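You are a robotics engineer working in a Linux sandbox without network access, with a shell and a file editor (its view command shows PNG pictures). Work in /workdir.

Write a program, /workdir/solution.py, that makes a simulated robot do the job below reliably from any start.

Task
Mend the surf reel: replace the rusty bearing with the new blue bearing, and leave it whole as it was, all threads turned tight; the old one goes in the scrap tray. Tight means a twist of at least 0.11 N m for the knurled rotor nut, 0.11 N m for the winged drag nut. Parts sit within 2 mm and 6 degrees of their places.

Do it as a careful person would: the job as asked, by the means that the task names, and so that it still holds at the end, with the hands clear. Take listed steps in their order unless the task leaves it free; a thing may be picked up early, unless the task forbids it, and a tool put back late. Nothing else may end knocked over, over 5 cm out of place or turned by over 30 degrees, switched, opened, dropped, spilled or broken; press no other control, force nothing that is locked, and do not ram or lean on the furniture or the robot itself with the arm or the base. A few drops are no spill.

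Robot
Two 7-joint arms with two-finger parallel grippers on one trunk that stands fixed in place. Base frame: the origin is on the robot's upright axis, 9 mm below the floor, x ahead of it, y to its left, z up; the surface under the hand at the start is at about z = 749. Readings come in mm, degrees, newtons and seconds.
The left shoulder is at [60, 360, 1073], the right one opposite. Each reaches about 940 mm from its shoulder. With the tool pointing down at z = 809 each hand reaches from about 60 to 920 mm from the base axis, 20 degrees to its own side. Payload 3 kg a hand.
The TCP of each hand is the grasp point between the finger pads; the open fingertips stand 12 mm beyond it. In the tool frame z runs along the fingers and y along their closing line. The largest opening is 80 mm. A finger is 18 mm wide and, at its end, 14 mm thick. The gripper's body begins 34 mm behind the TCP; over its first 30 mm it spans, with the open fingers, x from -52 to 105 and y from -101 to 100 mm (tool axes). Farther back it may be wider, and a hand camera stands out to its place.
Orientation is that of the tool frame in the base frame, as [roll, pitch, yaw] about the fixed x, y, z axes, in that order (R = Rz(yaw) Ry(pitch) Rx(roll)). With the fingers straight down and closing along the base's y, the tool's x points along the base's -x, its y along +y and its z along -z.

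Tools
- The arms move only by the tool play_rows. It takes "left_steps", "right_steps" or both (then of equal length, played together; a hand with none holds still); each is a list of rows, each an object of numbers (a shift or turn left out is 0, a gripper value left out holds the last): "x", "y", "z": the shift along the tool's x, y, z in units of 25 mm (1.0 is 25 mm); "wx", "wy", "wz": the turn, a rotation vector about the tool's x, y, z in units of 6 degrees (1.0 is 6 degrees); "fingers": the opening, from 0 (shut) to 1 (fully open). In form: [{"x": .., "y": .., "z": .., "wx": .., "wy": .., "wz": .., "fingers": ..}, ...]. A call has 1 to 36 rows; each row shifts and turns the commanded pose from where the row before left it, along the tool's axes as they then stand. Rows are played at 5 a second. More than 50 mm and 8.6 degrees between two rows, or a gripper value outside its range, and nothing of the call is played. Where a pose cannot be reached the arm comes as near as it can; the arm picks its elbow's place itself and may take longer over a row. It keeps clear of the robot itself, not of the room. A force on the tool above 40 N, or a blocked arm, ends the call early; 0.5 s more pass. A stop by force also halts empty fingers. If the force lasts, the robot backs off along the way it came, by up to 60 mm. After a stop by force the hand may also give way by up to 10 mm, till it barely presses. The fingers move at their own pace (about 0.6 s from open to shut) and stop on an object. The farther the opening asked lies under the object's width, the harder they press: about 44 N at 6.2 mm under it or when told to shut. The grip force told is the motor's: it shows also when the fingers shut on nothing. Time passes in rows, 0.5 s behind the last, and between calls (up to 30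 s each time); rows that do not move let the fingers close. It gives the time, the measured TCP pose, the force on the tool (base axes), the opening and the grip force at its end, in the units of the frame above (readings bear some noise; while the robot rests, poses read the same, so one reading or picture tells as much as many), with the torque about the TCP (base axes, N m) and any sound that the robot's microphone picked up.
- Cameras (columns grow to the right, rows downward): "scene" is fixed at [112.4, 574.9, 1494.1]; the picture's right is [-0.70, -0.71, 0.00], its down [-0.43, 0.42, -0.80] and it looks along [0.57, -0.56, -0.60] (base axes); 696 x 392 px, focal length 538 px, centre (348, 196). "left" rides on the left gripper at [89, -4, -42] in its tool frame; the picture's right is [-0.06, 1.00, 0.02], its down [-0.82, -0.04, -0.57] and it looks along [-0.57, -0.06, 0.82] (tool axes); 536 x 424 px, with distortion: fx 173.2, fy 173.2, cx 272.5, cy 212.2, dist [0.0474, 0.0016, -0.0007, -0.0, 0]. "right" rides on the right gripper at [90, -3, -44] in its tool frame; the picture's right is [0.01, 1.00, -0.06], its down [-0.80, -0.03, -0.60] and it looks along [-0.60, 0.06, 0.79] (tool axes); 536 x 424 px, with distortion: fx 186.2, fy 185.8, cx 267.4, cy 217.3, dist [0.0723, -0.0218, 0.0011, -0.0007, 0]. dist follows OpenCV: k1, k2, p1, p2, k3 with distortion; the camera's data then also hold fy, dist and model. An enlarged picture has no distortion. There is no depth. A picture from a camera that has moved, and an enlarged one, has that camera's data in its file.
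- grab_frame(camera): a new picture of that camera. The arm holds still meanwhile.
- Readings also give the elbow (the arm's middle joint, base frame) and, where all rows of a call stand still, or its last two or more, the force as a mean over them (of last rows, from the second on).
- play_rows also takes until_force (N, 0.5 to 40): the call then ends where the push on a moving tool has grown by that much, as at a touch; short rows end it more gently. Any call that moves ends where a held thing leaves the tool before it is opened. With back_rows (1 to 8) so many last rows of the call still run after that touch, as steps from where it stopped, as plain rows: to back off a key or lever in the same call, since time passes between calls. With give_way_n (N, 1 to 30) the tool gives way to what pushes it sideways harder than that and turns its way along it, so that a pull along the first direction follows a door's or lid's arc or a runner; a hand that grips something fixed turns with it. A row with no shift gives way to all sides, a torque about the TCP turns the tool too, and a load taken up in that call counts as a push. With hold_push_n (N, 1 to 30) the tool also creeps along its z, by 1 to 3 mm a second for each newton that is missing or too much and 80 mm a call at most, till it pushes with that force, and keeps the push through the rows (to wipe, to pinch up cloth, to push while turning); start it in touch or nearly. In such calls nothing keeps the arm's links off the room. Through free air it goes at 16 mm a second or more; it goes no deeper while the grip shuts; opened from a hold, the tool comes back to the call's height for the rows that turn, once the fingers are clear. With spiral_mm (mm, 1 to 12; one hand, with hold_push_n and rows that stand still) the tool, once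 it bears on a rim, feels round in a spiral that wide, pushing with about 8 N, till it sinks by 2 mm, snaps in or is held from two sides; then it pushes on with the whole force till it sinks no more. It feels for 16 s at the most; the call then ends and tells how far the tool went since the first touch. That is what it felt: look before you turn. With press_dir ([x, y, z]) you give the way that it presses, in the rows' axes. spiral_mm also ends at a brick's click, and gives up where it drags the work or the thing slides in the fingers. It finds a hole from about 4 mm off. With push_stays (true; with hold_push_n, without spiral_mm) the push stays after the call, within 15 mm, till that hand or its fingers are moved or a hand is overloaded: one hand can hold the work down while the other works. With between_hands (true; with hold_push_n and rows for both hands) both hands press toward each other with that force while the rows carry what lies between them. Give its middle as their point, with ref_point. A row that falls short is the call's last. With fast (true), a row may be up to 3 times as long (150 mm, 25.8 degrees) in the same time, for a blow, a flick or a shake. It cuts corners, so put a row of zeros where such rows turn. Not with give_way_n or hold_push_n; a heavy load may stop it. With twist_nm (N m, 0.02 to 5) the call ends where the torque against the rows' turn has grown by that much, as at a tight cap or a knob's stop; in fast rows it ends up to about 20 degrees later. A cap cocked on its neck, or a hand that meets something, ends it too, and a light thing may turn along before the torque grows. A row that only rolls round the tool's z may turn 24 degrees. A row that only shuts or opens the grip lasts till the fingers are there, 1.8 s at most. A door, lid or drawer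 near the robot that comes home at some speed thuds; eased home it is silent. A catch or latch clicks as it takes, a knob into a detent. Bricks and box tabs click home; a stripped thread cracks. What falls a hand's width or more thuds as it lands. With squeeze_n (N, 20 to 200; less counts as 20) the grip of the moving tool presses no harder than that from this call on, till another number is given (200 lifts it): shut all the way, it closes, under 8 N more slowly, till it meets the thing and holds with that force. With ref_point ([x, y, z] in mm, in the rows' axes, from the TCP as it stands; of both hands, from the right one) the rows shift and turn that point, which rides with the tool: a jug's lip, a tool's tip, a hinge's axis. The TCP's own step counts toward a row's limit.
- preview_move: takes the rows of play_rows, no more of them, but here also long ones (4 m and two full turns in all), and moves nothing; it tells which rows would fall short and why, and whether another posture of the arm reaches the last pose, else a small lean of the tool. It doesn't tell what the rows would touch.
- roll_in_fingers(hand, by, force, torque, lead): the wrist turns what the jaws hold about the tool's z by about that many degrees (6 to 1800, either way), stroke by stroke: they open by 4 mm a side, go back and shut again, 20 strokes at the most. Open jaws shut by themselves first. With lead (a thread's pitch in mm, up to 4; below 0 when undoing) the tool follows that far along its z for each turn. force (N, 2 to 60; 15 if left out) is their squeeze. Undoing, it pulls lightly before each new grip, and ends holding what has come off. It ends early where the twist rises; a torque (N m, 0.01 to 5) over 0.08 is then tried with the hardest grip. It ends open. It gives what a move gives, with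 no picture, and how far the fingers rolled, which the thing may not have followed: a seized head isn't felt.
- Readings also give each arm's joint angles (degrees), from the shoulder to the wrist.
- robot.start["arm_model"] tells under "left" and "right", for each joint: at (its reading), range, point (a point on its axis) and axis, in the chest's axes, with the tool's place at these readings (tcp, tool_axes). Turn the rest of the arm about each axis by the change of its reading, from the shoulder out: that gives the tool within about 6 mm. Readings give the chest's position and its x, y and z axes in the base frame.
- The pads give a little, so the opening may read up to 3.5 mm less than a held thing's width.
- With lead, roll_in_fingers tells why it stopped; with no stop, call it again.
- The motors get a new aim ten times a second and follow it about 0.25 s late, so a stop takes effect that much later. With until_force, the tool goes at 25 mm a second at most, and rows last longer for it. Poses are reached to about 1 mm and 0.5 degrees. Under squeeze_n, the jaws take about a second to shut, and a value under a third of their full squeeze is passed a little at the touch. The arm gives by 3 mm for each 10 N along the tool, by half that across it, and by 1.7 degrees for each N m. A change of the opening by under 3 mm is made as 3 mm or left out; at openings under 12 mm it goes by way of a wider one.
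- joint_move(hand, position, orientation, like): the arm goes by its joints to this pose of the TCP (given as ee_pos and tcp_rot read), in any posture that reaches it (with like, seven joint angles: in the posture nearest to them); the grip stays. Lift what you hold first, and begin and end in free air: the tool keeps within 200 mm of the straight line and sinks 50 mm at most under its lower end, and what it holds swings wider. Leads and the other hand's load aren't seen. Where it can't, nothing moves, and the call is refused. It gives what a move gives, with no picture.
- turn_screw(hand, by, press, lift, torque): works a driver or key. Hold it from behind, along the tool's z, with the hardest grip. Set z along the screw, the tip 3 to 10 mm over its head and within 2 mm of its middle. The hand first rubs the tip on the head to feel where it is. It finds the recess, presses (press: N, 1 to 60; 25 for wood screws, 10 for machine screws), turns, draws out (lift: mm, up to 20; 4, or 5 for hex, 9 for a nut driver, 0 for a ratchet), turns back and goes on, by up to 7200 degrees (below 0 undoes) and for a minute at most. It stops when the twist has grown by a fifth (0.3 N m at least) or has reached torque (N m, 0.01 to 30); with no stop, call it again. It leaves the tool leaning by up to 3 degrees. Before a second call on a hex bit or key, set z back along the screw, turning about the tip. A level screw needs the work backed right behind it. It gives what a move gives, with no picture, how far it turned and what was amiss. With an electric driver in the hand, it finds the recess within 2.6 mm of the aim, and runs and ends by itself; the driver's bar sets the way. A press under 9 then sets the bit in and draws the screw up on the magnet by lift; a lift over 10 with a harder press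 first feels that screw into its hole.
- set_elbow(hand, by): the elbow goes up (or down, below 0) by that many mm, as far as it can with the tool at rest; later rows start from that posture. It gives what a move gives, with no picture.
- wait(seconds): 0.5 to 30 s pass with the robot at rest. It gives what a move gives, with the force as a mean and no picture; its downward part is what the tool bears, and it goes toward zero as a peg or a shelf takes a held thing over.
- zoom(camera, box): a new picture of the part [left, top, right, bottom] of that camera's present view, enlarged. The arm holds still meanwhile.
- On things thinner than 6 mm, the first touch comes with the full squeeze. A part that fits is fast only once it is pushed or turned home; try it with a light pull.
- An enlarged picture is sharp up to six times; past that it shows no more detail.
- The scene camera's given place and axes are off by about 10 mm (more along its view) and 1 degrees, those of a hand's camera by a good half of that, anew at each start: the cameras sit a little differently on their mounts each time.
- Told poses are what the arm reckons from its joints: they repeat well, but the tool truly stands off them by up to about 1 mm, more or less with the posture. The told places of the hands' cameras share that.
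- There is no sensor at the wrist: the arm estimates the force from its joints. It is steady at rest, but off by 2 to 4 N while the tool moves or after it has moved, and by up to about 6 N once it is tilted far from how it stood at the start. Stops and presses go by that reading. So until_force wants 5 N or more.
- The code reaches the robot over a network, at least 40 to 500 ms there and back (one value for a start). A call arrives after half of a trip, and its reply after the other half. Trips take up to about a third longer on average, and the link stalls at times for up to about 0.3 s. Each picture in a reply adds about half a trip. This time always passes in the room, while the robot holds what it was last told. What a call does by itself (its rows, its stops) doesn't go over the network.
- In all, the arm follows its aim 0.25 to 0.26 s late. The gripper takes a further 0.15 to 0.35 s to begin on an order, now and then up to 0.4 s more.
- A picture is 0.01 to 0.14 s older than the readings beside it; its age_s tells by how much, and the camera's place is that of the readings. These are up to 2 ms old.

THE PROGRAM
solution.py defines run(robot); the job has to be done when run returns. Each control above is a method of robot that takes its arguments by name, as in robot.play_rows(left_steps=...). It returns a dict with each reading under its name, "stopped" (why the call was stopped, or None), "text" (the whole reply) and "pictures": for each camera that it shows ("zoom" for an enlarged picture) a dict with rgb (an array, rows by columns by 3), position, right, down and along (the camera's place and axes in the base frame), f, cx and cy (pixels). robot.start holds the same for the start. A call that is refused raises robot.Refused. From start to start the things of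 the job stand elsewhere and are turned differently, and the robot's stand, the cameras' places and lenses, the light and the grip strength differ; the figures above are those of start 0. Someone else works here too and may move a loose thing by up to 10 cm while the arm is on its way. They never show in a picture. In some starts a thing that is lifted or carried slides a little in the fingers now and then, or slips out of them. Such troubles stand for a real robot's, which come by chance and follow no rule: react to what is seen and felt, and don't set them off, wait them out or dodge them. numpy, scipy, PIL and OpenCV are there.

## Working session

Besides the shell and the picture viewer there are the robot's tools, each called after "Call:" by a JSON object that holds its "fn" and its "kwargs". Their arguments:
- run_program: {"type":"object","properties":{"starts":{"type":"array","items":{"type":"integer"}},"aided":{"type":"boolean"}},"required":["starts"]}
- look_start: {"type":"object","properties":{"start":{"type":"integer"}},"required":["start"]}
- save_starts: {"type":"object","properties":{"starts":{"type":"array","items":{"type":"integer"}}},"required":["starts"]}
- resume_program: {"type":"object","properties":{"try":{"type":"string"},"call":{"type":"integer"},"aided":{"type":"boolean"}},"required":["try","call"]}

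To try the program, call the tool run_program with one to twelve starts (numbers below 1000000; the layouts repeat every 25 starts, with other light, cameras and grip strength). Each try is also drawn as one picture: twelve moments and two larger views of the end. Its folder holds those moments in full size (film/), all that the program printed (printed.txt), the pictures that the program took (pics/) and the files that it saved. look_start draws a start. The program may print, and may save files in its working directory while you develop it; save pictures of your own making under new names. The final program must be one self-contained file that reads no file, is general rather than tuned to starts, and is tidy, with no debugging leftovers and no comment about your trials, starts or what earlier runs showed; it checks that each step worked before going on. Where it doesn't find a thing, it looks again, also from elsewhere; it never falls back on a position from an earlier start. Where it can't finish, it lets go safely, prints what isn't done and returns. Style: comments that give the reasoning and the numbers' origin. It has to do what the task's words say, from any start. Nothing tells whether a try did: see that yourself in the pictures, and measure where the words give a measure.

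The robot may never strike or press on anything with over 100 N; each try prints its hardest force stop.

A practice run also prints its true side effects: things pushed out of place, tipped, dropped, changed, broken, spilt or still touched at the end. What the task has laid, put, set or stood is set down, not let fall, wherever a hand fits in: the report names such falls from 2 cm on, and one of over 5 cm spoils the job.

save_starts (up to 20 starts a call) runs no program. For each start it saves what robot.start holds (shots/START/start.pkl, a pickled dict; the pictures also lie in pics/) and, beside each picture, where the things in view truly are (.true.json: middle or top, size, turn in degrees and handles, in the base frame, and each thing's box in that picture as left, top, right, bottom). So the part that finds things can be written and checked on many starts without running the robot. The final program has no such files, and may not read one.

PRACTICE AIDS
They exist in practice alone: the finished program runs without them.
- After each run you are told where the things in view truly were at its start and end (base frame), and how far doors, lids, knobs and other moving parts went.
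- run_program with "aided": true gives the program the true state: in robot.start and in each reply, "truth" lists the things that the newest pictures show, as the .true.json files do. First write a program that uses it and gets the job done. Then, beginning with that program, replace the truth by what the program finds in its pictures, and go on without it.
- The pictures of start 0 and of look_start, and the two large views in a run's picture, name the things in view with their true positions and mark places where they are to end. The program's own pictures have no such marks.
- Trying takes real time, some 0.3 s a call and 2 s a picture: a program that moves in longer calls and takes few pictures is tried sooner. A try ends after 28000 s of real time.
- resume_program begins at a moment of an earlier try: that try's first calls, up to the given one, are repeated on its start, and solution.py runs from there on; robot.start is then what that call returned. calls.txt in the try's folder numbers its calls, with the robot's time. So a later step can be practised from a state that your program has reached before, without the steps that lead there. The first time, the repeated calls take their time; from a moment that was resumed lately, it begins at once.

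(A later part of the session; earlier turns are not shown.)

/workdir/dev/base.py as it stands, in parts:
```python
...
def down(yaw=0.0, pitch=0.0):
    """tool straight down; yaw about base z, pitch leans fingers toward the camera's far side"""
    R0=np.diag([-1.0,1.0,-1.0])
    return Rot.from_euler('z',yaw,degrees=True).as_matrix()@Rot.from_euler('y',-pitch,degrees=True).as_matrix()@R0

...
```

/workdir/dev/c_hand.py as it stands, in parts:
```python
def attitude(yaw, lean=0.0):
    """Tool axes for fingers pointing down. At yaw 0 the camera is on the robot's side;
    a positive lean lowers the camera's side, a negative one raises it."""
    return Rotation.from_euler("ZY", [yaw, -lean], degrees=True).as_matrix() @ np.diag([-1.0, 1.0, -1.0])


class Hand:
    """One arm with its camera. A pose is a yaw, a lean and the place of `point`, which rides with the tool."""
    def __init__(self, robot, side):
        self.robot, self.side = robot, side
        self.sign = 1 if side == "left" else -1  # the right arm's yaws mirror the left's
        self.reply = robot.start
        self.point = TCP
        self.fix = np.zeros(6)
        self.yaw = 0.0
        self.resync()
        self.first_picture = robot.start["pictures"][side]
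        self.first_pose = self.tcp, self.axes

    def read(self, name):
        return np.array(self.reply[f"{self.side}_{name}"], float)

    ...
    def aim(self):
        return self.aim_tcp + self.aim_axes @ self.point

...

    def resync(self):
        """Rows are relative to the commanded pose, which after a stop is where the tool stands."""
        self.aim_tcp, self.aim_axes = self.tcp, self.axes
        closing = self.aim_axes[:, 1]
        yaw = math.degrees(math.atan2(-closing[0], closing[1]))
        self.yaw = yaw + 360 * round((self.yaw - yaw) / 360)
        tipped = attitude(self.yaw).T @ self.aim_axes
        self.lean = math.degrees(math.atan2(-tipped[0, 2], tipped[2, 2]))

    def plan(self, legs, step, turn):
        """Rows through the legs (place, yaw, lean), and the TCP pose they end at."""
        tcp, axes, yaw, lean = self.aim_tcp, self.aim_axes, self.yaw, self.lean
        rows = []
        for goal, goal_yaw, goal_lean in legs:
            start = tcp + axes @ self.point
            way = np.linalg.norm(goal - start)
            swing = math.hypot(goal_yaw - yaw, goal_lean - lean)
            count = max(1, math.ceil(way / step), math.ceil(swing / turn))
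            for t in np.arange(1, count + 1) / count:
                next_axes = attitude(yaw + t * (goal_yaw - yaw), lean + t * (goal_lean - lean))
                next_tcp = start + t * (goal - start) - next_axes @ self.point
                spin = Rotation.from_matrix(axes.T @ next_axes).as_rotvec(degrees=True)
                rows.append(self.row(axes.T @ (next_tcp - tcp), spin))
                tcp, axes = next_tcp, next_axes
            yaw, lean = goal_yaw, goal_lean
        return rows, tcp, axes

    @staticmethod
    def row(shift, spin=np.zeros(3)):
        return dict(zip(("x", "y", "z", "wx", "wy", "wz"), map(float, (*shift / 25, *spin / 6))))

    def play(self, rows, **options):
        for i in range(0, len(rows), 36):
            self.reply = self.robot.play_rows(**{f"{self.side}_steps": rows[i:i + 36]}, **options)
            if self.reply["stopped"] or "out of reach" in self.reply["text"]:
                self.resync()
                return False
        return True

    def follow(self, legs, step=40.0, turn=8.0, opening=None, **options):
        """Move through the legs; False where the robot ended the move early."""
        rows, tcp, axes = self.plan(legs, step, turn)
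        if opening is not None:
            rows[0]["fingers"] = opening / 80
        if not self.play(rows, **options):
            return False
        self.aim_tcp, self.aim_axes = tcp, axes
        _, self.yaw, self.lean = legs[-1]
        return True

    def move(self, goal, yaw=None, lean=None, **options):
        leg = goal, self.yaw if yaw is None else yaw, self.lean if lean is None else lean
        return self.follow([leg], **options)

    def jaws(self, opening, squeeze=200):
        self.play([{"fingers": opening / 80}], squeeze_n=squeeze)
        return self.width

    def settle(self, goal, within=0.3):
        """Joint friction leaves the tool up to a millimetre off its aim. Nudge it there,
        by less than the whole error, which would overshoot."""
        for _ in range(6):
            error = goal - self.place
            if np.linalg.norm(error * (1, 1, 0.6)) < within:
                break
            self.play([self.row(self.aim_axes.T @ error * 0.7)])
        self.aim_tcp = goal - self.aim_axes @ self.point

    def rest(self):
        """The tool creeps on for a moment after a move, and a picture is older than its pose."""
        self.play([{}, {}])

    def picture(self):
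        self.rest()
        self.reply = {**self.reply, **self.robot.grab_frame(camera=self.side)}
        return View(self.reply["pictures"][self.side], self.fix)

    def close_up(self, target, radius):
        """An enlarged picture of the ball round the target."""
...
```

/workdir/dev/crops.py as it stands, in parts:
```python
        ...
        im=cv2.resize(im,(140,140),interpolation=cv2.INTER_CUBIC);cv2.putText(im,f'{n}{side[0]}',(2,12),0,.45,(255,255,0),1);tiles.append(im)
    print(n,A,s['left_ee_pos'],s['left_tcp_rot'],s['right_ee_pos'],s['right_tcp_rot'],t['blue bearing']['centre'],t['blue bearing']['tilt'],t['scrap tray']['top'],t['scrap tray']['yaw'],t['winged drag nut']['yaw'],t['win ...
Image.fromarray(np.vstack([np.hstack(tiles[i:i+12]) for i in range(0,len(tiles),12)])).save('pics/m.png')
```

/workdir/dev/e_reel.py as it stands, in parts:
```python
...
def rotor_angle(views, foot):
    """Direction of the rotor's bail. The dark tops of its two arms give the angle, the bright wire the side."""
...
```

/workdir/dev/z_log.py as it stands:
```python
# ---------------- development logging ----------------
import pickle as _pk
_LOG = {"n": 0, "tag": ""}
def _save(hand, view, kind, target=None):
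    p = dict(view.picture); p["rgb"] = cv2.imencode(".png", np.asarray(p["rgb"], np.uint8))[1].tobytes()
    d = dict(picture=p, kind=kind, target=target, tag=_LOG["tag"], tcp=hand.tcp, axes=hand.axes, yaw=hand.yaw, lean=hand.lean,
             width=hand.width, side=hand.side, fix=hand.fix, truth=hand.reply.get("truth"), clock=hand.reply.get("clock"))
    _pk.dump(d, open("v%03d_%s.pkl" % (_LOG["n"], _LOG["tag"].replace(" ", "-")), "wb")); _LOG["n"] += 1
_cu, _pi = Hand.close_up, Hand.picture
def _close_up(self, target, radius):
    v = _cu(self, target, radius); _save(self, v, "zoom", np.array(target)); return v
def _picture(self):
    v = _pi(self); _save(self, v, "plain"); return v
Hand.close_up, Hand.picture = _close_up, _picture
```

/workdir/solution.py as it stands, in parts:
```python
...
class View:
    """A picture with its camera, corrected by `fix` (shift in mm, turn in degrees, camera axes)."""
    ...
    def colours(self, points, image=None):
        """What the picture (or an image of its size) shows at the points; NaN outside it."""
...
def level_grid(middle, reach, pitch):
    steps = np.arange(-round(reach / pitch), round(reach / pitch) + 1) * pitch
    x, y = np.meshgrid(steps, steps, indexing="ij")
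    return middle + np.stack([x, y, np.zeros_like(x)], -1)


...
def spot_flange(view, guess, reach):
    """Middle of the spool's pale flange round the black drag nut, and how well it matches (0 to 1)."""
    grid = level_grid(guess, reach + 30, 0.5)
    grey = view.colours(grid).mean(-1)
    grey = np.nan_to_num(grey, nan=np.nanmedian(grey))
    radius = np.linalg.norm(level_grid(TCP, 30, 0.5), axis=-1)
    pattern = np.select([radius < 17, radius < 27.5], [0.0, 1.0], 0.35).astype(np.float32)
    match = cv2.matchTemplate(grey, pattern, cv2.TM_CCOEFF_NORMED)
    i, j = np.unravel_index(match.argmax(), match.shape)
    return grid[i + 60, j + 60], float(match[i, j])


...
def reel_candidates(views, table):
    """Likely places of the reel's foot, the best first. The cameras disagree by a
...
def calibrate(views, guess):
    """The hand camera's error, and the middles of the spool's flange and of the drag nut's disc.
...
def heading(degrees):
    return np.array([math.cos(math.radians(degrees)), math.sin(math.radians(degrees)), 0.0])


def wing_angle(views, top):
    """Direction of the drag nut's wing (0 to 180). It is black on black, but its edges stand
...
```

```bash
cd /workdir && cat > dev/a_head.py <<'E'
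import math
from dataclasses import dataclass

import cv2
import numpy as np
from scipy.optimize import least_squares
from scipy.spatial.transform import Rotation

UP = np.array([0.0, 0.0, 1.0])
TCP = np.zeros(3)
TIPS = np.array([0.0, 0.0, 12.0])
CORNER = np.array([-9.0, 0.0, 12.0])  # the fingertips' lowest edge when the camera's side is raised
CAMERA = np.array([89.0, 0.0, -42.0])

# Heights on the reel, in mm above the table.
NECK_TOP = 91.0
PINION_TOP = 121.0
FLANGE_RIM = 156.0
SHAFT_TOP = 166.0
CRUISE = 190.0  # clears the whole reel
THREAD = 6.0  # both threads are six turns of 1 mm
TRIES = 4


class Stuck(Exception):
    """A step failed and trying it again didn't help."""


@dataclass(eq=False)
class Part:
    name: str
    radius: float
    height: float
    seat: float  # height of its foot on the reel
    rise: float  # how far above its foot `hold` is when it is gripped
    width: float  # what the jaws read on it
    opening: float  # enough to pass over it, not enough to meet its neighbours
    hold: tuple = (0.0, 0.0, 0.0)  # a point of the tool that lies on its axis
    lean: float = 0.0
    place: np.ndarray = None  # its foot, as last known, while it is off the reel
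    angle: float = 0.0  # the yaw at which the hand grips it there

    def foot_in_tool(self):
        return self.hold - attitude(0, self.lean).T @ UP * self.rise


E
python3 - <<'E'
s=open('/workdir/dev/c_hand.py').read()
a=s.index('    def resync(self):');b=s.index('    def plan(')
s=s[:a]+'''    def resync(self):
        """Rows are relative to the commanded pose, which after a stop is where the tool stands."""
        self.aim_tcp, self.aim_axes = self.tcp, self.axes
        closing = self.aim_axes[:, 1]
        yaw = self.yaw + wrapped(math.degrees(math.atan2(-closing[0], closing[1])) - self.yaw)
        tipped = attitude(yaw).T @ self.aim_axes
        lean = math.degrees(math.atan2(-tipped[0, 2], tipped[2, 2]))
        if math.hypot(yaw - self.yaw, lean - self.lean) > 1:
            self.yaw, self.lean = yaw, lean

    def reaches(self, tcp, axes):
        """Whether the pose is in reach with the elbow still bent; a straight arm flips its posture.
        By the arm model the wrist is 207 mm behind the TCP and 88 mm aside, 719 mm from the shoulder at most."""
        to_wrist = tcp - 207 * axes[:, 2] - self.shoulder
        along = to_wrist @ axes[:, 2]
        across = np.linalg.norm(to_wrist - along * axes[:, 2]) - 88
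        return 250 < math.hypot(along, across) < 712

    def side_yaw(self, place):
        """The yaw for a raised camera: fingers 75 degrees across the forearm, since in line with it the wrist locks."""
        x, y, _ = place - self.shoulder
        return math.degrees(math.atan2(y, x)) - self.sign * 105

    def yaws(self, first, second):
        """Two yaws given for the left arm as this arm's, the lower first."""
        return sorted((self.sign * first, self.sign * second))

'''+s[b:]
s=s.replace('''        self.yaw = 0.0
''','''        self.shoulder = np.array([60.0, self.sign * 360.0, 1073.0])
        self.yaw = self.lean = 0.0
''').replace('turn=8.0','turn=7.5')
s=s.replace('''        if not self.play(rows, **options):
            return False
        self.aim_tcp, self.aim_axes = tcp, axes
        _, self.yaw, self.lean = legs[-1]
''','''        self.yaw = (self.yaw + legs[-1][1]) / 2  # so that a stop on the way is read as the right turn
        if not self.play(rows, **options):
            return False
        self.aim_tcp, self.aim_axes = tcp, axes
        _, self.yaw, self.lean = legs[-1]
''')
a=s.index('    def jaws(');b=s.index('    def settle(')
s=s[:a]+'''    def roll(self, degrees, rise=0.0):
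        """Turn the upright hand about its own axis, anticlockwise from above, which may be done in long rows."""
        count = max(1, math.ceil(abs(degrees) / 22))
        rows = [self.row(-UP * rise / count, -UP * degrees / count)] * count
        self.yaw += degrees / 2
        if not self.play(rows):
            return False
        self.yaw += degrees / 2
        self.aim_tcp = self.aim_tcp + UP * rise
        self.aim_axes = self.aim_axes @ Rotation.from_euler("z", -degrees, degrees=True).as_matrix()
        return True

    def feel(self, goal, force=8.0, step=4.0):
        """Go straight up or down to the goal; False if something is in the way.
        The force reading is noisy, so a stop counts only if it comes again at the same height."""
        yaw, lean = self.yaw, self.lean
        back = math.copysign(3.0, self.aim[2] - goal[2])
        last = math.inf
        for _ in range(6):
            if self.move(goal, yaw, lean, step=step, until_force=force):
                return True
            height = self.place[2]
            if abs(height - last) < 1.5:
                break
            last, step = height, min(step, 2.0)
            self.move(at_height(goal, height + back), yaw, lean)
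        return False

    def open(self, opening):
        """Open the jaws and make sure that they have, as they sometimes start late."""
        for _ in range(3):
            self.play([{"fingers": opening / 80}])
            if abs(self.width - opening) < 3.2:
                break

    def grip(self, part, squeeze=200):
        self.play([{"fingers": 0.0}], squeeze_n=squeeze)
        if self.width > part.width + 1:
            self.rest()
        return self.holds(part)

    def holds(self, part):
        return abs(self.width - part.width) < 2.0

'''+s[b:]
s='''def wrapped(degrees, period=360):
    return (degrees + period / 2) % period - period / 2


def at_height(place, z):
    return np.array([place[0], place[1], z])


'''+s
open('/workdir/dev/c_hand.py','w').write(s)
E
cat > dev/g_bench.py <<'E'
def hand_hull(opening):
    """Points on the underside of the fingers, palm, side box, camera and wrist, in tool axes."""
    gap = opening / 2
    slabs = [(-9, 9, gap, gap + 14, 12), (-12, 12, gap, gap + 26, -15), (-34, 34, 0, 101, -34),
             (-52, -34, 0, 45, -40), (34, 105, 0, 26, -36), (-55, 55, 0, 55, -130)]
    return np.array([(x, side * y, z) for x0, x1, y0, y1, z in slabs for side in (1, -1)
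                     for x in np.linspace(x0, x1, 2 + int((x1 - x0) / 15))
                     for y in np.linspace(y0, y1, 2 + int((y1 - y0) / 15))])


def clearance(points, posts):
    """The least distance of the points from upright cylinders (x, y, top, radius)."""
    aside = np.linalg.norm(points[:, None, :2] - posts[:, :2], axis=-1) - posts[:, 3]
    return np.maximum(aside, points[:, None, 2] - posts[:, 2]).min()


def busy_cells(view, cells):
    """Where the table isn't bare: any edge in the picture, or no picture."""
    shade = np.log(cv2.GaussianBlur(view.colours(cells), (0, 0), 1.0) + 20)
    edges = np.hypot(*np.gradient(shade, axis=(0, 1))).max(-1)
    return ~(edges < max(0.028, 5 * np.nanpercentile(edges, 25)))


class Bench:
    """The table round the reel: finding things on it, picking them up and setting them down."""

    def __init__(self, hands, axis, facing, parts):
        self.hands, self.hand = hands, hands[0]
        self.axis, self.facing, self.parts = axis, facing, parts
        self.tray = None
        self.cells = self.room = None

    def near_reel(self, behind, left):
        return self.axis + behind * heading(self.facing) + left * heading(self.facing + 90)

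    def use(self, hand):
        if hand is not self.hand:
            self.rise()
            self.hand.stand_aside()
            self.hand = hand

    def rise(self):
        hand = self.hand
        hand.move(at_height(hand.aim, max(hand.aim[2], self.axis[2] + CRUISE)))

    def travel(self, goal, yaw, lean=0.0, point=None, opening=None):
        """Up, across above the reel, and down to the goal."""
        hand = self.hand
        if point is not None:
            hand.point = point
        cruise = self.axis[2] + CRUISE
        above = at_height(goal, max(goal[2], cruise)), yaw, lean
        for _ in range(3):
            legs = [above]
            if hand.aim[2] < cruise - 1:
                legs[:0] = [(at_height(hand.aim, cruise), hand.yaw, hand.lean)] * 2
            if hand.follow(legs):
                if opening is not None:
                    hand.open(opening)
                if goal[2] >= cruise or hand.move(goal, step=25):
                    return
        raise Stuck(f"the {hand.side} arm can't get to {goal.round()}: {hand.reply['stopped']}")

    def survey(self):
        """Look over the table from in front of the reel and note how much bare room each spot has."""
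        self.travel(self.near_reel(-140, 0) + 350 * UP, 0.0, point=TIPS, opening=80)
        view = self.hand.picture()
        self.cells = level_grid(self.axis, 400, 2.5)
        bare = ~busy_cells(view, self.cells)
        self.room = 2.5 * cv2.distanceTransform(bare.astype(np.uint8), cv2.DIST_L2, 5)
        return view

    def posts(self, but):
        """Everything known to stand on the table, as cylinders for `clearance`."""
        things = [(self.near_reel(behind, left), top, radius) for behind, left, top, radius in (
            (0, 0, 178, 43), (55, 0, 80, 25), (97, 0, 112, 22), (45, 58, 45, 21),  # reel, stem, post, crank
            (5, 0, 8, 56), (65, 0, 8, 56))]  # base plate
        things += [(p.place, p.height, p.radius) for p in self.parts if p.place is not None and p is not but]
        if self.tray is not None:
            things.append((self.tray, 22, 62))
        return np.array([(*place[:2], self.axis[2] + top, radius) for place, top, radius in things])

    def free_spot(self, part, point, hands):
        """The nearest bare spot in front of the reel, with its yaw, where the hands can work on the part."""
        spots, room = self.cells[::4, ::4].reshape(-1, 3), self.room[::4, ::4].ravel()
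        ahead = (self.axis - spots) @ heading(self.facing)
        needs = max(part.radius, part.opening / 2 + 14) + 10
        spots = spots[(room > needs) & (ahead > 100) & (ahead < 290)]
        posts, hull = self.posts(part), hand_hull(part.opening)
        for spot in spots[np.argsort(np.linalg.norm(spots - self.near_reel(-120, 40 * self.hand.sign), axis=1))]:
            yaw = self.hand.side_yaw(spot) if part.lean else 0.0
            axes = attitude(yaw, part.lean)
            tcp = spot - axes @ point
            if (all(hand.reaches(tcp + CRUISE * UP, axes) for hand in hands)
                    and clearance(spot[None], posts) > needs + 12 and clearance(tcp + hull @ axes.T, posts) > 12):
                return spot, yaw
        raise Stuck(f"no room on the table for the {part.name}")

    def set_down(self, part):
        """Stand the held part on a free spot. False if it left the fingers on the way."""
        hand = self.hand
        for _ in range(TRIES):
            spot, yaw = self.free_spot(part, hand.point, {hand, self.hands[0]})
            self.travel(spot + 28 * UP, yaw, part.lean)
            part.place, part.angle = spot, yaw
            if not hand.holds(part):
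                return False
            hand.settle(spot + 28 * UP, 0.8)
            hand.feel(spot - 0.5 * UP, force=10)
            if hand.place[2] < spot[2] + 8:
                held = hand.holds(part)
                hand.open(part.opening)
                return held
            self.room[np.linalg.norm(self.cells - spot, axis=-1) < 80] = 0  # something has been put there
        raise Stuck(f"the {part.name} can't be set down")

    def fetch(self, part):
        hand = self.hand
        for _ in range(TRIES):
            self.locate(part)
            yaw = part.angle
            if self.pick(part, part.place, yaw):
                part.place = None
                return
            hand.open(part.opening)
        raise Stuck(f"the {part.name} can't be picked up")

    def pick(self, part, foot, yaw, squeeze=200):
        """Grip the part that stands at `foot`; the hand's point is then its foot."""
        hand = self.hand
        above = foot + UP * (part.height - part.rise + 17)
        self.travel(above, yaw, part.lean, part.foot_in_tool(), part.opening)
        hand.settle(above, 0.6)
        if not hand.feel(foot, force=10) and hand.place[2] > foot[2] + 1.5:
            return False
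        hand.settle(foot, 0.6)
        if not hand.grip(part, squeeze):
            return False
        # The jaws centre it between them; along them it stays where it stood.
        hand.point = np.where((1, 0, 1), hand.axes.T @ (foot - hand.tcp), hand.point)
        return True


E
python3 - <<'E'
s=open('/workdir/dev/c_hand.py').read()
s=s.replace('''    def roll(self''','''    def stand_aside(self):
        self.point = TCP
        self.move(np.array([420.0, self.sign * 500.0, 1180.0]), 0.0, 0.0)

    def roll(self''')
open('/workdir/dev/c_hand.py','w').write(s)
E
cat > dev/h_job.py <<'E'
class Repair:
    """The steps on the reel, as its leaflet shows them."""

    def __init__(self, robot):
        self.robot = robot
        self.hands = [Hand(robot, "left"), Hand(robot, "right")]
        self.drag_nut = Part("drag nut", 17, 18.8, 156.7, 24.5, 6.2, 30)
        self.spool = Part("spool", 28.5, 49, 107.8, 51, 54, 70)
        self.shim = Part("shim", 11, 5, 127, 12.7, 20.5, 30)
        self.gear = Part("clicker gear", 8, 6, 121, 12.8, 14.2, 24)
        self.rotor_nut = Part("rotor nut", 10.5, 13, 106, 21, 19.1, 27)
        self.rotor = Part("rotor", 40, 56, 84, 59, 7, 16)
        self.retainer = Part("retainer", 16.5, 10, 91, 3, 32.3, 43, (-6, 0, 12), -35)
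        self.old = Part("rusty bearing", 11, 11, 88, 15, 20.7, 32)
        self.new = Part("blue bearing", 11, 11, 88, 15, 20.7, 32)
        self.hand = self.bench = self.axis = None
        self.wing = self.slack = None

    def on_axis(self, height):
        return self.axis + height * UP

    @property
    def level(self):
        """Height of the hand's point above the table."""
        return self.hand.place[2] - self.axis[2]

    def find_reel(self):
        views = [View(picture) for picture in self.robot.start["pictures"].values()]
        for foot, _ in reel_candidates(views, 742.0):
            self.hands.sort(key=lambda hand: np.linalg.norm(foot - hand.shoulder))
            self.hand = self.hands[0]
            self.hands[1].stand_aside()
            if self.measure_reel(foot + FLANGE_RIM * UP):
                return
        raise Stuck("the reel wasn't found")

    def measure_reel(self, guess):
        hand = self.hand
        views = []
        for point, height, yaw, lean in (
                (TCP, 135, 0, 0), (TCP, 135, -90 * hand.sign, 0), (CAMERA, 160, hand.side_yaw(guess), -35),
                (TCP, 135, -180 * hand.sign, 0), (CAMERA, 150, -180 * hand.sign, 0),
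                (CAMERA, 260, -180 * hand.sign, 0)):
            hand.point = point
            hand.move(guess + height * UP, yaw, lean)
            views.append(hand.close_up(guess, 50 if views else 70))
            seen, match = spot_flange(views[-1], guess, 35)
            if match < 0.5:
                return False
            if len(views) == 1:
                guess = seen
        fix, flange, nut, misfit = calibrate(views, guess)
        if misfit > 0.3:
            return False
        hand.fix = fix
        self.axis = at_height(nut, flange[2] - FLANGE_RIM)
        self.slack = float(np.clip(nut[2] - flange[2] - 4.9, 0, THREAD))  # the rims are 4.9 mm apart when tight
        self.wing = wing_angle(views, nut + 13.8 * UP)
        facing = wrapped(rotor_angle(views, self.on_axis(self.rotor.seat)))
        self.rotor.hold = (0, -35.3 * hand.sign, 0)  # by the arm on this hand's side
        self.bench = Bench(self.hands, self.axis, facing, [
            self.drag_nut, self.spool, self.shim, self.gear, self.rotor_nut, self.rotor, self.retainer,
            self.old, self.new])
        return True

    def touch_shaft(self):
        """Take the reel's height from a touch on its shaft, as the thin parts leave under a millimetre."""
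        hand = self.hand
        self.bench.travel(self.on_axis(SHAFT_TOP + 4), -90 * hand.sign, point=TIPS, opening=0)
        if hand.feel(self.on_axis(SHAFT_TOP - 6), force=6, step=1) or abs(self.level - SHAFT_TOP) > 3:
            raise Stuck("the shaft isn't where it was seen")
        self.axis[2] += self.level - SHAFT_TOP

    def yaw_on_reel(self, part):
        if part.lean:
            return self.hand.side_yaw(self.axis)
        if part is self.drag_nut:
            return self.hand.yaws(-180, 0)[0] + self.wing
        if part is self.rotor_nut:
            return self.hand.yaws(-205, 65)[1]
        if part in (self.shim, self.gear):
            return self.bench.facing - 90 * self.hand.sign  # fingers between the rotor's arms
        return self.bench.facing

    # ----- Taking apart -----

    def take_off(self, part, loosen=None):
        for _ in range(TRIES):
            gripped = loosen() if loosen else self.bench.pick(part, self.on_axis(part.seat), self.yaw_on_reel(part))
            if gripped and self.lift_off(part):
                if self.bench.set_down(part) or self.bench.search(part):
                    return
            self.hand.open(part.opening)
        raise Stuck(f"the {part.name} won't come off")

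    def lift_off(self, part):
        return self.hand.feel(self.on_axis(SHAFT_TOP + 6), force=12, step=5) and self.hand.holds(part)

    def undo_drag_nut(self):
        hand, nut = self.hand, self.drag_nut
        low, high = hand.yaws(-180, 0)
        if not self.bench.pick(nut, self.on_axis(nut.seat + self.slack), low + self.wing, squeeze=25):
            return False
        turns = self.slack
        while True:
            stroke = high - hand.yaw
            hand.roll(stroke, np.clip(THREAD - turns, 0, stroke / 360))
            turns += stroke / 360
            if turns > THREAD + 0.4:
                return hand.grip(nut)
            hand.open(42)
            hand.roll(low - hand.yaw)
            hand.settle(self.on_axis(nut.seat + min(turns, THREAD)), 0.8)
            if not hand.grip(nut, squeeze=25):
                return False

    def lean_onto_rotor_nut(self):
        """The palm meets the shaft before upright fingers reach the seated nut. Leaning them
        gains 4 mm; go down till the palm touches and return that place."""
        hand = self.hand
        middle = self.bench.facing - 90 * hand.sign
        self.bench.travel(self.on_axis(145), middle, 25, np.array([5.0, 0, 12]), 25)
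        hand.settle(self.on_axis(145), 0.6)
        hand.feel(self.on_axis(120))
        if hand.feel(self.on_axis(111), force=6, step=1) or abs(self.level - 115.7) > 2.5:
            raise Stuck("the fingers don't get down to the rotor nut")
        return self.on_axis(self.level + 0.4)

    def work_rotor_nut(self, place, way, **options):
        """One leaning quarter turn between the rotor's arms, anticlockwise for way +1. Gives the angle turned."""
        hand = self.hand
        middle = self.bench.facing - 90 * hand.sign
        hand.move(place, middle - 45 * way, 25)
        hand.settle(place, 0.7)
        turned = 0.0
        if hand.grip(self.rotor_nut):
            hand.move(place, middle + 45 * way, **options)
            if hand.holds(self.rotor_nut):
                turned = 45 + way * (hand.yaw - middle)
        hand.open(25)
        return turned

    def leave_rotor_nut(self, place):
        self.hand.move(place + UP, self.bench.facing - 90 * self.hand.sign, 25)

    def undo_rotor_nut(self):
        hand, nut = self.hand, self.rotor_nut
        place = self.lean_onto_rotor_nut()
        turned = 0.0
        for _ in range(24):
            turned += self.work_rotor_nut(place, +1)
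            if turned > 4 * 360 - 10:
                break
        self.leave_rotor_nut(place)
        low, high = hand.yaws(-205, 65)
        foot = self.on_axis(nut.seat + THREAD - 0.6)
        if not self.bench.pick(nut, foot, low):
            return False
        for stroke in range(3):
            if stroke:
                hand.open(nut.opening)
                hand.roll(low - hand.yaw)
                hand.settle(foot, 0.6)
                hand.grip(nut)
            hand.roll(high - hand.yaw, 0.6)
        return hand.holds(nut)

    def see_rotor(self):
        views = self.bench.look_round(self.on_axis(140), 48, 140)
        return wrapped(rotor_angle(views, self.on_axis(self.rotor.seat)))

    def grip_rotor(self):
        return self.bench.pick(self.rotor, self.on_axis(self.rotor.seat), self.see_rotor())

    def pull_old_bearing(self):
        hand, old = self.hand, self.old
        yaw = hand.side_yaw(self.axis)
        self.bench.travel(self.on_axis(PINION_TOP + 5), yaw, -40, CORNER, 28)
        hand.settle(self.on_axis(PINION_TOP + 5), 0.5)
        hand.feel(self.on_axis(NECK_TOP + 3))
        if hand.feel(self.on_axis(NECK_TOP - 5), force=6, step=1) or abs(self.level - NECK_TOP) > 2.5:
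            raise Stuck("the fingers don't get down to the rusty bearing")
        bottom = self.level + 0.3
        way = 1
        for rise, pull in ((5, 4.0), (34, 8.0)):
            hand.open(28)
            hand.move(self.on_axis(bottom), yaw - 20 * way, -40)
            hand.settle(self.on_axis(bottom), 0.5)
            if not hand.grip(old):
                return False
            for _ in range(14):
                hand.move(self.on_axis(self.level + pull), yaw + 20 * way, turn=4)
                way = -way
                if self.level > bottom + rise or not hand.holds(old):
                    break
        return self.lift_off(old)

    def scrap_old_bearing(self):
        hand = self.hand
        self.bench.locate_tray()
        if not any(self.pull_old_bearing() for _ in range(TRIES)):
            raise Stuck("the rusty bearing won't come off")
        floor = self.bench.tray + 4 * UP
        self.bench.travel(floor + 30 * UP, hand.side_yaw(floor), -20)
        hand.feel(floor - 4 * UP, step=3)
        hand.open(self.old.opening)

    # ----- Putting together -----

    def put_on(self, part, rests_at=None):
        """Fetch the part and lower it down the shaft till it rests; the hand still holds it."""
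        hand = self.hand
        rests_at = rests_at or part.seat
        above = self.on_axis(SHAFT_TOP + 3)
        for _ in range(TRIES):
            self.bench.fetch(part)
            self.bench.travel(above + 5 * UP, self.yaw_on_reel(part), part.lean)
            self.inspect(part)
            hand.feel(above)
            hand.settle(above)
            if hand.feel(self.on_axis(max(SHAFT_TOP - 6, rests_at - 1.2)), force=6, step=1.5):
                hand.feel(self.on_axis(rests_at - 1.2))
            if self.level < rests_at + 1.5 and hand.holds(part):
                return
            if self.lift_off(part):
                self.bench.set_down(part)
        raise Stuck(f"the {part.name} won't go on")

    def refit(self, part):
        self.put_on(part)
        self.hand.open(part.opening)

    def fit_new_bearing(self):
        hand, new = self.hand, self.new
        self.put_on(new, PINION_TOP)
        yaw = hand.yaw
        for twist, depth in ((-30, 4.5), (0, 5), (-30, 5.5), (0, 5.5)):
            hand.move(self.on_axis(PINION_TOP - depth), yaw + twist * hand.sign, 0)
        hand.move(self.on_axis(self.level))
        hand.open(new.opening)
        top = new.seat + new.height
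        self.bench.travel(self.on_axis(PINION_TOP + 15), hand.side_yaw(self.axis), -40, CORNER, 14)
        hand.settle(self.on_axis(PINION_TOP + 15), 0.5)
        hand.move(self.on_axis(top - 2), step=2)
        for _ in range(8):
            before = self.level
            hand.move(self.on_axis(before - 7.5), lean=-40, step=1.5)
            if self.level > before - 0.3:
                break
        if self.level > top + 1.2:
            raise Stuck("the blue bearing won't go home")

    def fit_rotor_nut(self):
        hand, nut = self.hand, self.rotor_nut
        self.put_on(nut, nut.seat + THREAD)
        low, high = hand.yaws(-205, 65)
        turned = 0.0
        for stroke in range(3):
            if stroke:
                hand.roll(high - hand.yaw)
                hand.point = nut.foot_in_tool()
                hand.settle(self.on_axis(nut.seat + THREAD - 0.8), 0.5)
                hand.grip(nut)
            start = hand.yaw
            hand.roll(low - hand.yaw, -0.6)
            turned += (start - hand.yaw) * hand.holds(nut)
            hand.open(nut.opening)
        place = self.lean_onto_rotor_nut()
        for _ in range(32):
            if turned > THREAD * 360 + 100:
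                break
            turned += self.work_rotor_nut(place, -1)
        print('tight check', [self.work_rotor_nut(place, -1, twist_nm=0.15) for _ in range(3)])
        self.leave_rotor_nut(place)

    def square_rotor(self):
        """The rotor spins freely and the leaning fingers brush it; turn it back to how it stood."""
        for _ in range(TRIES):
            angle = self.see_rotor()
            if abs(angle - self.bench.facing) < 2:
                return
            if self.bench.pick(self.rotor, self.on_axis(self.rotor.seat), angle, squeeze=20):
                self.hand.move(self.hand.aim, self.bench.facing, turn=4)
            self.hand.open(self.rotor.opening)
        raise Stuck("the rotor can't be turned back")

    def fit_drag_nut(self):
        hand, nut = self.hand, self.drag_nut
        self.put_on(nut, nut.seat + THREAD)
        low, high = hand.yaws(-180, 0)
        hand.grip(nut, squeeze=20)
        turned = 0.0
        while hand.width < nut.width + 1.8:
            if turned > (THREAD + 2) * 360:
                raise Stuck("the drag nut doesn't get tight")
            if hand.yaw < low + 1:
                hand.open(42)
                hand.roll(high - hand.yaw)
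                hand.point = nut.foot_in_tool()
                hand.settle(self.on_axis(nut.seat + max(THREAD - turned / 360, 0)), 0.8)
                if not hand.grip(nut, squeeze=20):
                    raise Stuck("the drag nut can't be gripped")
            stroke = min(hand.yaw - low, max(15, THREAD * 360 - 15 - turned))
            hand.roll(-stroke, -stroke / 360)
            turned += stroke
        print('drag nut turned', turned)
        hand.open(44)

    def steps(self):
        return [
            ("find the reel", self.find_reel),
            ("find the blue bearing and the scrap tray", self.find_things),
            ("take off the drag nut", lambda: self.take_off(self.drag_nut, self.undo_drag_nut)),
            ("take off the spool", lambda: self.take_off(self.spool)),
            ("feel the shaft", self.touch_shaft),
            ("take off the shim", lambda: self.take_off(self.shim)),
            ("take off the clicker gear", lambda: self.take_off(self.gear)),
            ("take off the rotor nut", lambda: self.take_off(self.rotor_nut, self.undo_rotor_nut)),
            ("take off the rotor", lambda: self.take_off(self.rotor, self.grip_rotor)),
            ("take off the retainer", lambda: self.take_off(self.retainer)),
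            ("put the rusty bearing in the scrap tray", self.scrap_old_bearing),
            ("fit the blue bearing", self.fit_new_bearing),
            ("refit the retainer", lambda: self.refit(self.retainer)),
            ("refit the rotor", lambda: self.refit(self.rotor)),
            ("refit and tighten the rotor nut", self.fit_rotor_nut),
            ("turn the rotor back", self.square_rotor),
            ("refit the clicker gear", lambda: self.refit(self.gear)),
            ("refit the shim", lambda: self.refit(self.shim)),
            ("refit the spool", lambda: self.refit(self.spool)),
            ("refit and tighten the drag nut", self.fit_drag_nut),
        ]


E
cat > dev/z_trace.py <<'E'
# ---------------- development trace ----------------
np.set_printoptions(precision=1, suppress=True, linewidth=200)
_TR = open("trace.txt", "w"); _S = {"job": None, "calls": 0}
def _t(*a): print(*a, file=_TR, flush=True)
def _state(h):
    j = _S["job"]; ax = j.axis if j is not None and j.axis is not None else np.zeros(3)
    return f"#{_S['calls']} t={h.reply['clock']} {h.side[0]} at={h.place-ax} err={h.place-h.aim} y={h.yaw:.0f} l={h.lean:.0f} w={h.width} F={h.read('contact_force')} Tz={h.read('torque')[2]} j={h.read('joint angles')[[2,3,5,6]].round()}"
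def _wrap(cls, name, depth):
    f = getattr(cls, name)
    def g(self, *a, **k):
        r = f(self, *a, **k)
        h = self if isinstance(self, Hand) else self.hand
        args = [x.name if isinstance(x, Part) else round(x, 1) for x in a if isinstance(x, (Part, int, float))]
        if h is not None: _t(" " * depth + name, *args, "->", r if not isinstance(r, (list, View, tuple)) else "..", _state(h))
        return r
    setattr(cls, name, g)
for _n in ("move", "roll", "feel", "grip", "settle"): _wrap(Hand, _n, 4)
for _n in ("travel", "pick", "set_down", "fetch"): _wrap(Bench, _n, 2)
class _Robot:
    def __init__(s, r): s.r = r; s.start = r.start; s.Refused = r.Refused
    def __getattr__(s, n):
        f = getattr(s.r, n)
        def g(**k):
            _S["calls"] += 1; r = f(**k)
            known = ('clock', 'left_', 'right_', 'chest ', 'left joints', 'right joints', 'stops so far')
            if n == "play_rows":
                for l in r["text"].split("\n"):
                    if not l.startswith(known): _t("      |", l[:200])
            return r
        return g
def _truth(job, hand=None):
    h = hand or job.hand; out = {}
    for cam in (h.side, "scene"):
        for t in job.robot.grab_frame(camera=cam).get("truth") or []: out.setdefault(t["name"], t)
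    return out
E
cat > dev/e1.py <<'E'
NAMES={'drag nut':'winged drag nut','spool':'surf reel spool','rotor':'surf reel rotor','rotor nut':'knurled rotor nut'}
def look_round(self,top,radius,height):
    hand=self.hand;ys=sorted(hand.yaws(-180,0),key=lambda y:abs(y-hand.yaw))
    self.travel(at_height(top,max(top[2]+height-12,self.axis[2]+CRUISE)),ys[0],point=TIPS)
    V=[hand.close_up(top,radius)];hand.roll(ys[1]-ys[0]);return V+[hand.close_up(top,radius)]
Bench.look_round=look_round
def locate(self,part):
    _LOG['tag']='tab '+part.name
    self.look_round(part.place+UP*part.height*.7,part.radius*1.2+12,140)
    t=[t for t in self.hand.reply['truth'] if t['name']==NAMES.get(part.name) or (part.name not in NAMES and part.name in t['name'])]
    t=min(t,key=lambda t:np.linalg.norm(t['centre']-part.place))
    d=np.array(t['centre'][:2])-part.place[:2]-((8,0) if part.name=='rotor' else 0)
    print('   locate',part.name,part.place-self.axis,d,t['tilt'],t['yaw'])
    if np.linalg.norm(d)>1.2: part.place=part.place+np.r_[d,0]
Bench.locate=locate
Bench.search=lambda s,p:False
def locate_tray(self):
    _LOG['tag']='map';self.survey();t=[t for t in self.hand.reply['truth'] if t['name']=='scrap tray'][0]
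    self.tray=at_height(t.get('top') or t['centre'],self.axis[2])
Bench.locate_tray=locate_tray
def find_things(self):
    self.bench.locate_tray();t=[t for t in self.hand.reply['truth'] if t['name']=='blue bearing'][0]
    self.new.place=at_height(t['centre'],self.axis[2]);print('axis',self.axis,self.slack,self.wing,self.bench.facing,self.hand.fix)
    b=self.bench;hull=hand_hull(32);posts=b.posts(self.new)
    sc=[(min(clearance(self.new.place+15*UP+hull@attitude(y).T,posts),15)-abs(y)/100,y) for y in self.hand.sign*np.arange(-180,46,15)]
    print(max(sc));self.new.angle=float(max(sc)[1])
Repair.find_things=find_things
def inspect(self,part):
    _LOG['tag']='hand '+part.name;self.hand.close_up(self.hand.place+UP*part.height/2,part.radius+12)
Repair.inspect=inspect
_ts=Repair.touch_shaft
def touch_shaft(self):
    z=self.axis[2];_ts(self);h=self.hand;out=[]
    h.move(self.on_axis(170),h.yaw,0);h.open(16)
    for y in (-90,0,-180):
        h.move(self.on_axis(158),h.yaw,0);h.roll(y*h.sign-h.yaw);h.settle(self.on_axis(158));h.play([{'fingers':0},{},{}],squeeze_n=200);out.append((h.place-self.axis)[:2].round(2).tolist());g=h.read('grasp_force');h.open(16)
    print('   touch dz %.2f'%(self.axis[2]-z),out,'grip',g)
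Repair.touch_shaft=touch_shaft
def run(robot):
    job=_S['job']=Repair(_Robot(robot))
    try:
        for name,step in job.steps():
            _LOG['tag']=name.split()[-1];_t('=====',name);step()
            print(name,_S['calls'],job.hand.reply['clock'])
    except Stuck as e: print('STUCK',e)
    job.bench.rise();job.bench.survey()
E
cat dev/[a-h]_*.py dev/z_log.py dev/z_trace.py dev/e1.py > solution.py; python3 -c "import solution"
```

```text
(no output)
```

Call:
{"fn": "run_program", "kwargs": {"starts": [1,7], "aided": true}}

```text
start 1: the program ran to its end; ended at 1428 s after 903 calls; force stops 8, the hardest at 43 N; side effects: none; picture: runs/050_start1/film.png
truly, at the start (base frame, mm): blue bearing middle [498.0, 0.0, 746.0], turned 30.0 degrees; surf reel rotor middle [630.0, 60.0, 852.0], turned -93.0 degrees; surf reel spool middle [621.0, 60.0, 873.0], turned -93.0 degrees; winged drag nut middle [621.0, 60.0, 907.0], turned 178.0 degrees; scrap tray top [599.0, -73.0, 744.0], turned -78.0 degrees; red pawl middle [629.0, 322.0, 744.0], turned 52.0 degrees; pawl spring middle [669.0, 310.0, 744.0], turned 170.0 degrees; red pawl middle [651.0, 398.0, 744.0], turned -54.0 degrees
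truly, at the end (base frame, mm): surf reel rotor middle [630.0, 59.0, 852.0], turned -95.0 degrees; surf reel spool middle [621.0, 60.0, 873.0], turned -96.0 degrees; winged drag nut middle [621.0, 60.0, 907.0], turned 180.0 degrees; rusty bearing middle [602.0, -67.0, 750.0], turned -84.0 degrees; scrap tray top [599.0, -74.0, 744.0], turned -78.0 degrees; scrap tray middle [599.0, -74.0, 751.0], turned -78.0 degrees; brass drive gear middle [398.0, -544.0, 745.0], turned -80.0 degrees; pinion gear middle [479.0, -545.0, 748.0], turned -120.0 degrees; gear bridge middle [485.0, -416.0, 777.0], turned -69.0 degrees; twin grip handle middle [463.0, -639.0, 755.0], turned -54.0 degrees
find the reel 19 21.9
axis [621.7  60.2 740.4] 0.641724333351112 178.0 -3.0 [-4.2 -5.4 -6.3 -0.3 -0.   0.4]
(np.float64(15.0), np.int64(0))
find the blue bearing and the scrap tray 23 29.6
take off the drag nut 88 146.2
take off the spool 100 166.7
   touch dz 0.61 [[-0.14, -0.67], [-0.48, -0.19], [0.26, -0.19]] grip 25.8
feel the shaft 137 207.2
take off the shim 152 230.8
take off the clicker gear 165 254.6
take off the rotor nut 373 624.3
take off the rotor 392 657.7
take off the retainer 410 686.3
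put the rusty bearing in the scrap tray 450 756.5
   locate blue bearing [-123.7  -60.2   -0.6] [0. 0.] 0 30.0
fit the blue bearing 488 807.3
   locate retainer [-200.   -80.    -0.6] [0.3 0.8] 0 -112.0
refit the retainer 515 845.4
   locate rotor [-210.   100.    -0.6] [ 0.3 -0.2] 0 -91.0
refit the rotor 545 881.8
   locate rotor nut [-110.   180.    -0.6] [0.3 0.8] 0 -179.0
tight check [16.21484385852125, 13.75773813857802, 15.400000000000006]
refit and tighten the rotor nut 712 1150.6
turn the rotor back 733 1187.6
   locate clicker gear [-170.   160.    -0.6] [ 0.3 -0.2] 0 1.0
refit the clicker gear 760 1219.3
   locate shim [-120.   120.    -0.6] [ 0.3 -0.2] 0 2.0
refit the shim 785 1250.3
   locate spool [-200.    10.    -0.6] [0.3 0.8] 0 -90.0
refit the spool 816 1287.0
   locate drag nut [-120.    50.    -0.6] [-0.7  0.8] 0 -180.0
drag nut turned 2173.0
refit and tighten the drag nut 898 1423.0

start 7: the program ran to its end; ended at 528 s after 301 calls; force stops 0; side effects: none; picture: runs/050_start7/film.png
truly, at the start (base frame, mm): blue bearing middle [615.0, -114.0, 745.0], turned 43.0 degrees; surf reel rotor middle [793.0, -79.0, 851.0], turned -85.0 degrees; surf reel spool middle [785.0, -80.0, 872.0], turned -85.0 degrees; winged drag nut middle [785.0, -80.0, 908.0], turned -112.0 degrees; scrap tray top [705.0, 85.0, 743.0], turned -166.0 degrees; scrap tray middle [705.0, 85.0, 750.0], turned -166.0 degrees; red pawl middle [721.0, 208.0, 743.0], turned 2.0 degrees; bronze click wheel middle [672.0, 314.0, 743.0], turned -89.0 degrees
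truly, at the end (base frame, mm): blue bearing middle [615.0, -114.0, 745.0], turned 43.0 degrees; surf reel rotor middle [792.0, -84.0, 851.0], turned -119.0 degrees; clicker gear middle [605.0, -49.0, 742.0], turned -171.0 degrees; red spool shim middle [664.0, -60.0, 742.0], turned -177.0 degrees; surf reel spool middle [605.0, -200.0, 764.0], turned -90.0 degrees; knurled rotor nut middle [685.0, -270.0, 746.0], turned 168.0 degrees; winged drag nut middle [675.0, -140.0, 749.0], turned 0.0 degrees; scrap tray top [705.0, 85.0, 743.0], turned -166.0 degrees; scrap tray middle [705.0, 85.0, 750.0], turned -166.0 degrees
find the reel 19 23.7
axis [785.1 -79.8 739.8] 1.98611347010044 68.0 5.0 [11.3  2.1 -8.9 -0.2 -0.3  0.2]
(np.float64(15.0), np.int64(0))
find the blue bearing and the scrap tray 23 31.7
take off the drag nut 84 146.7
take off the spool 97 170.2
   touch dz 0.01 [[-0.3, 0.67], [-0.4, -0.06], [0.3, -0.01]] grip 33.9
feel the shaft 135 214.4
take off the shim 146 235.0
take off the clicker gear 159 259.2
take off the rotor nut 287 506.6
STUCK the right arm can't get to [785. -80. 838.]: None
```

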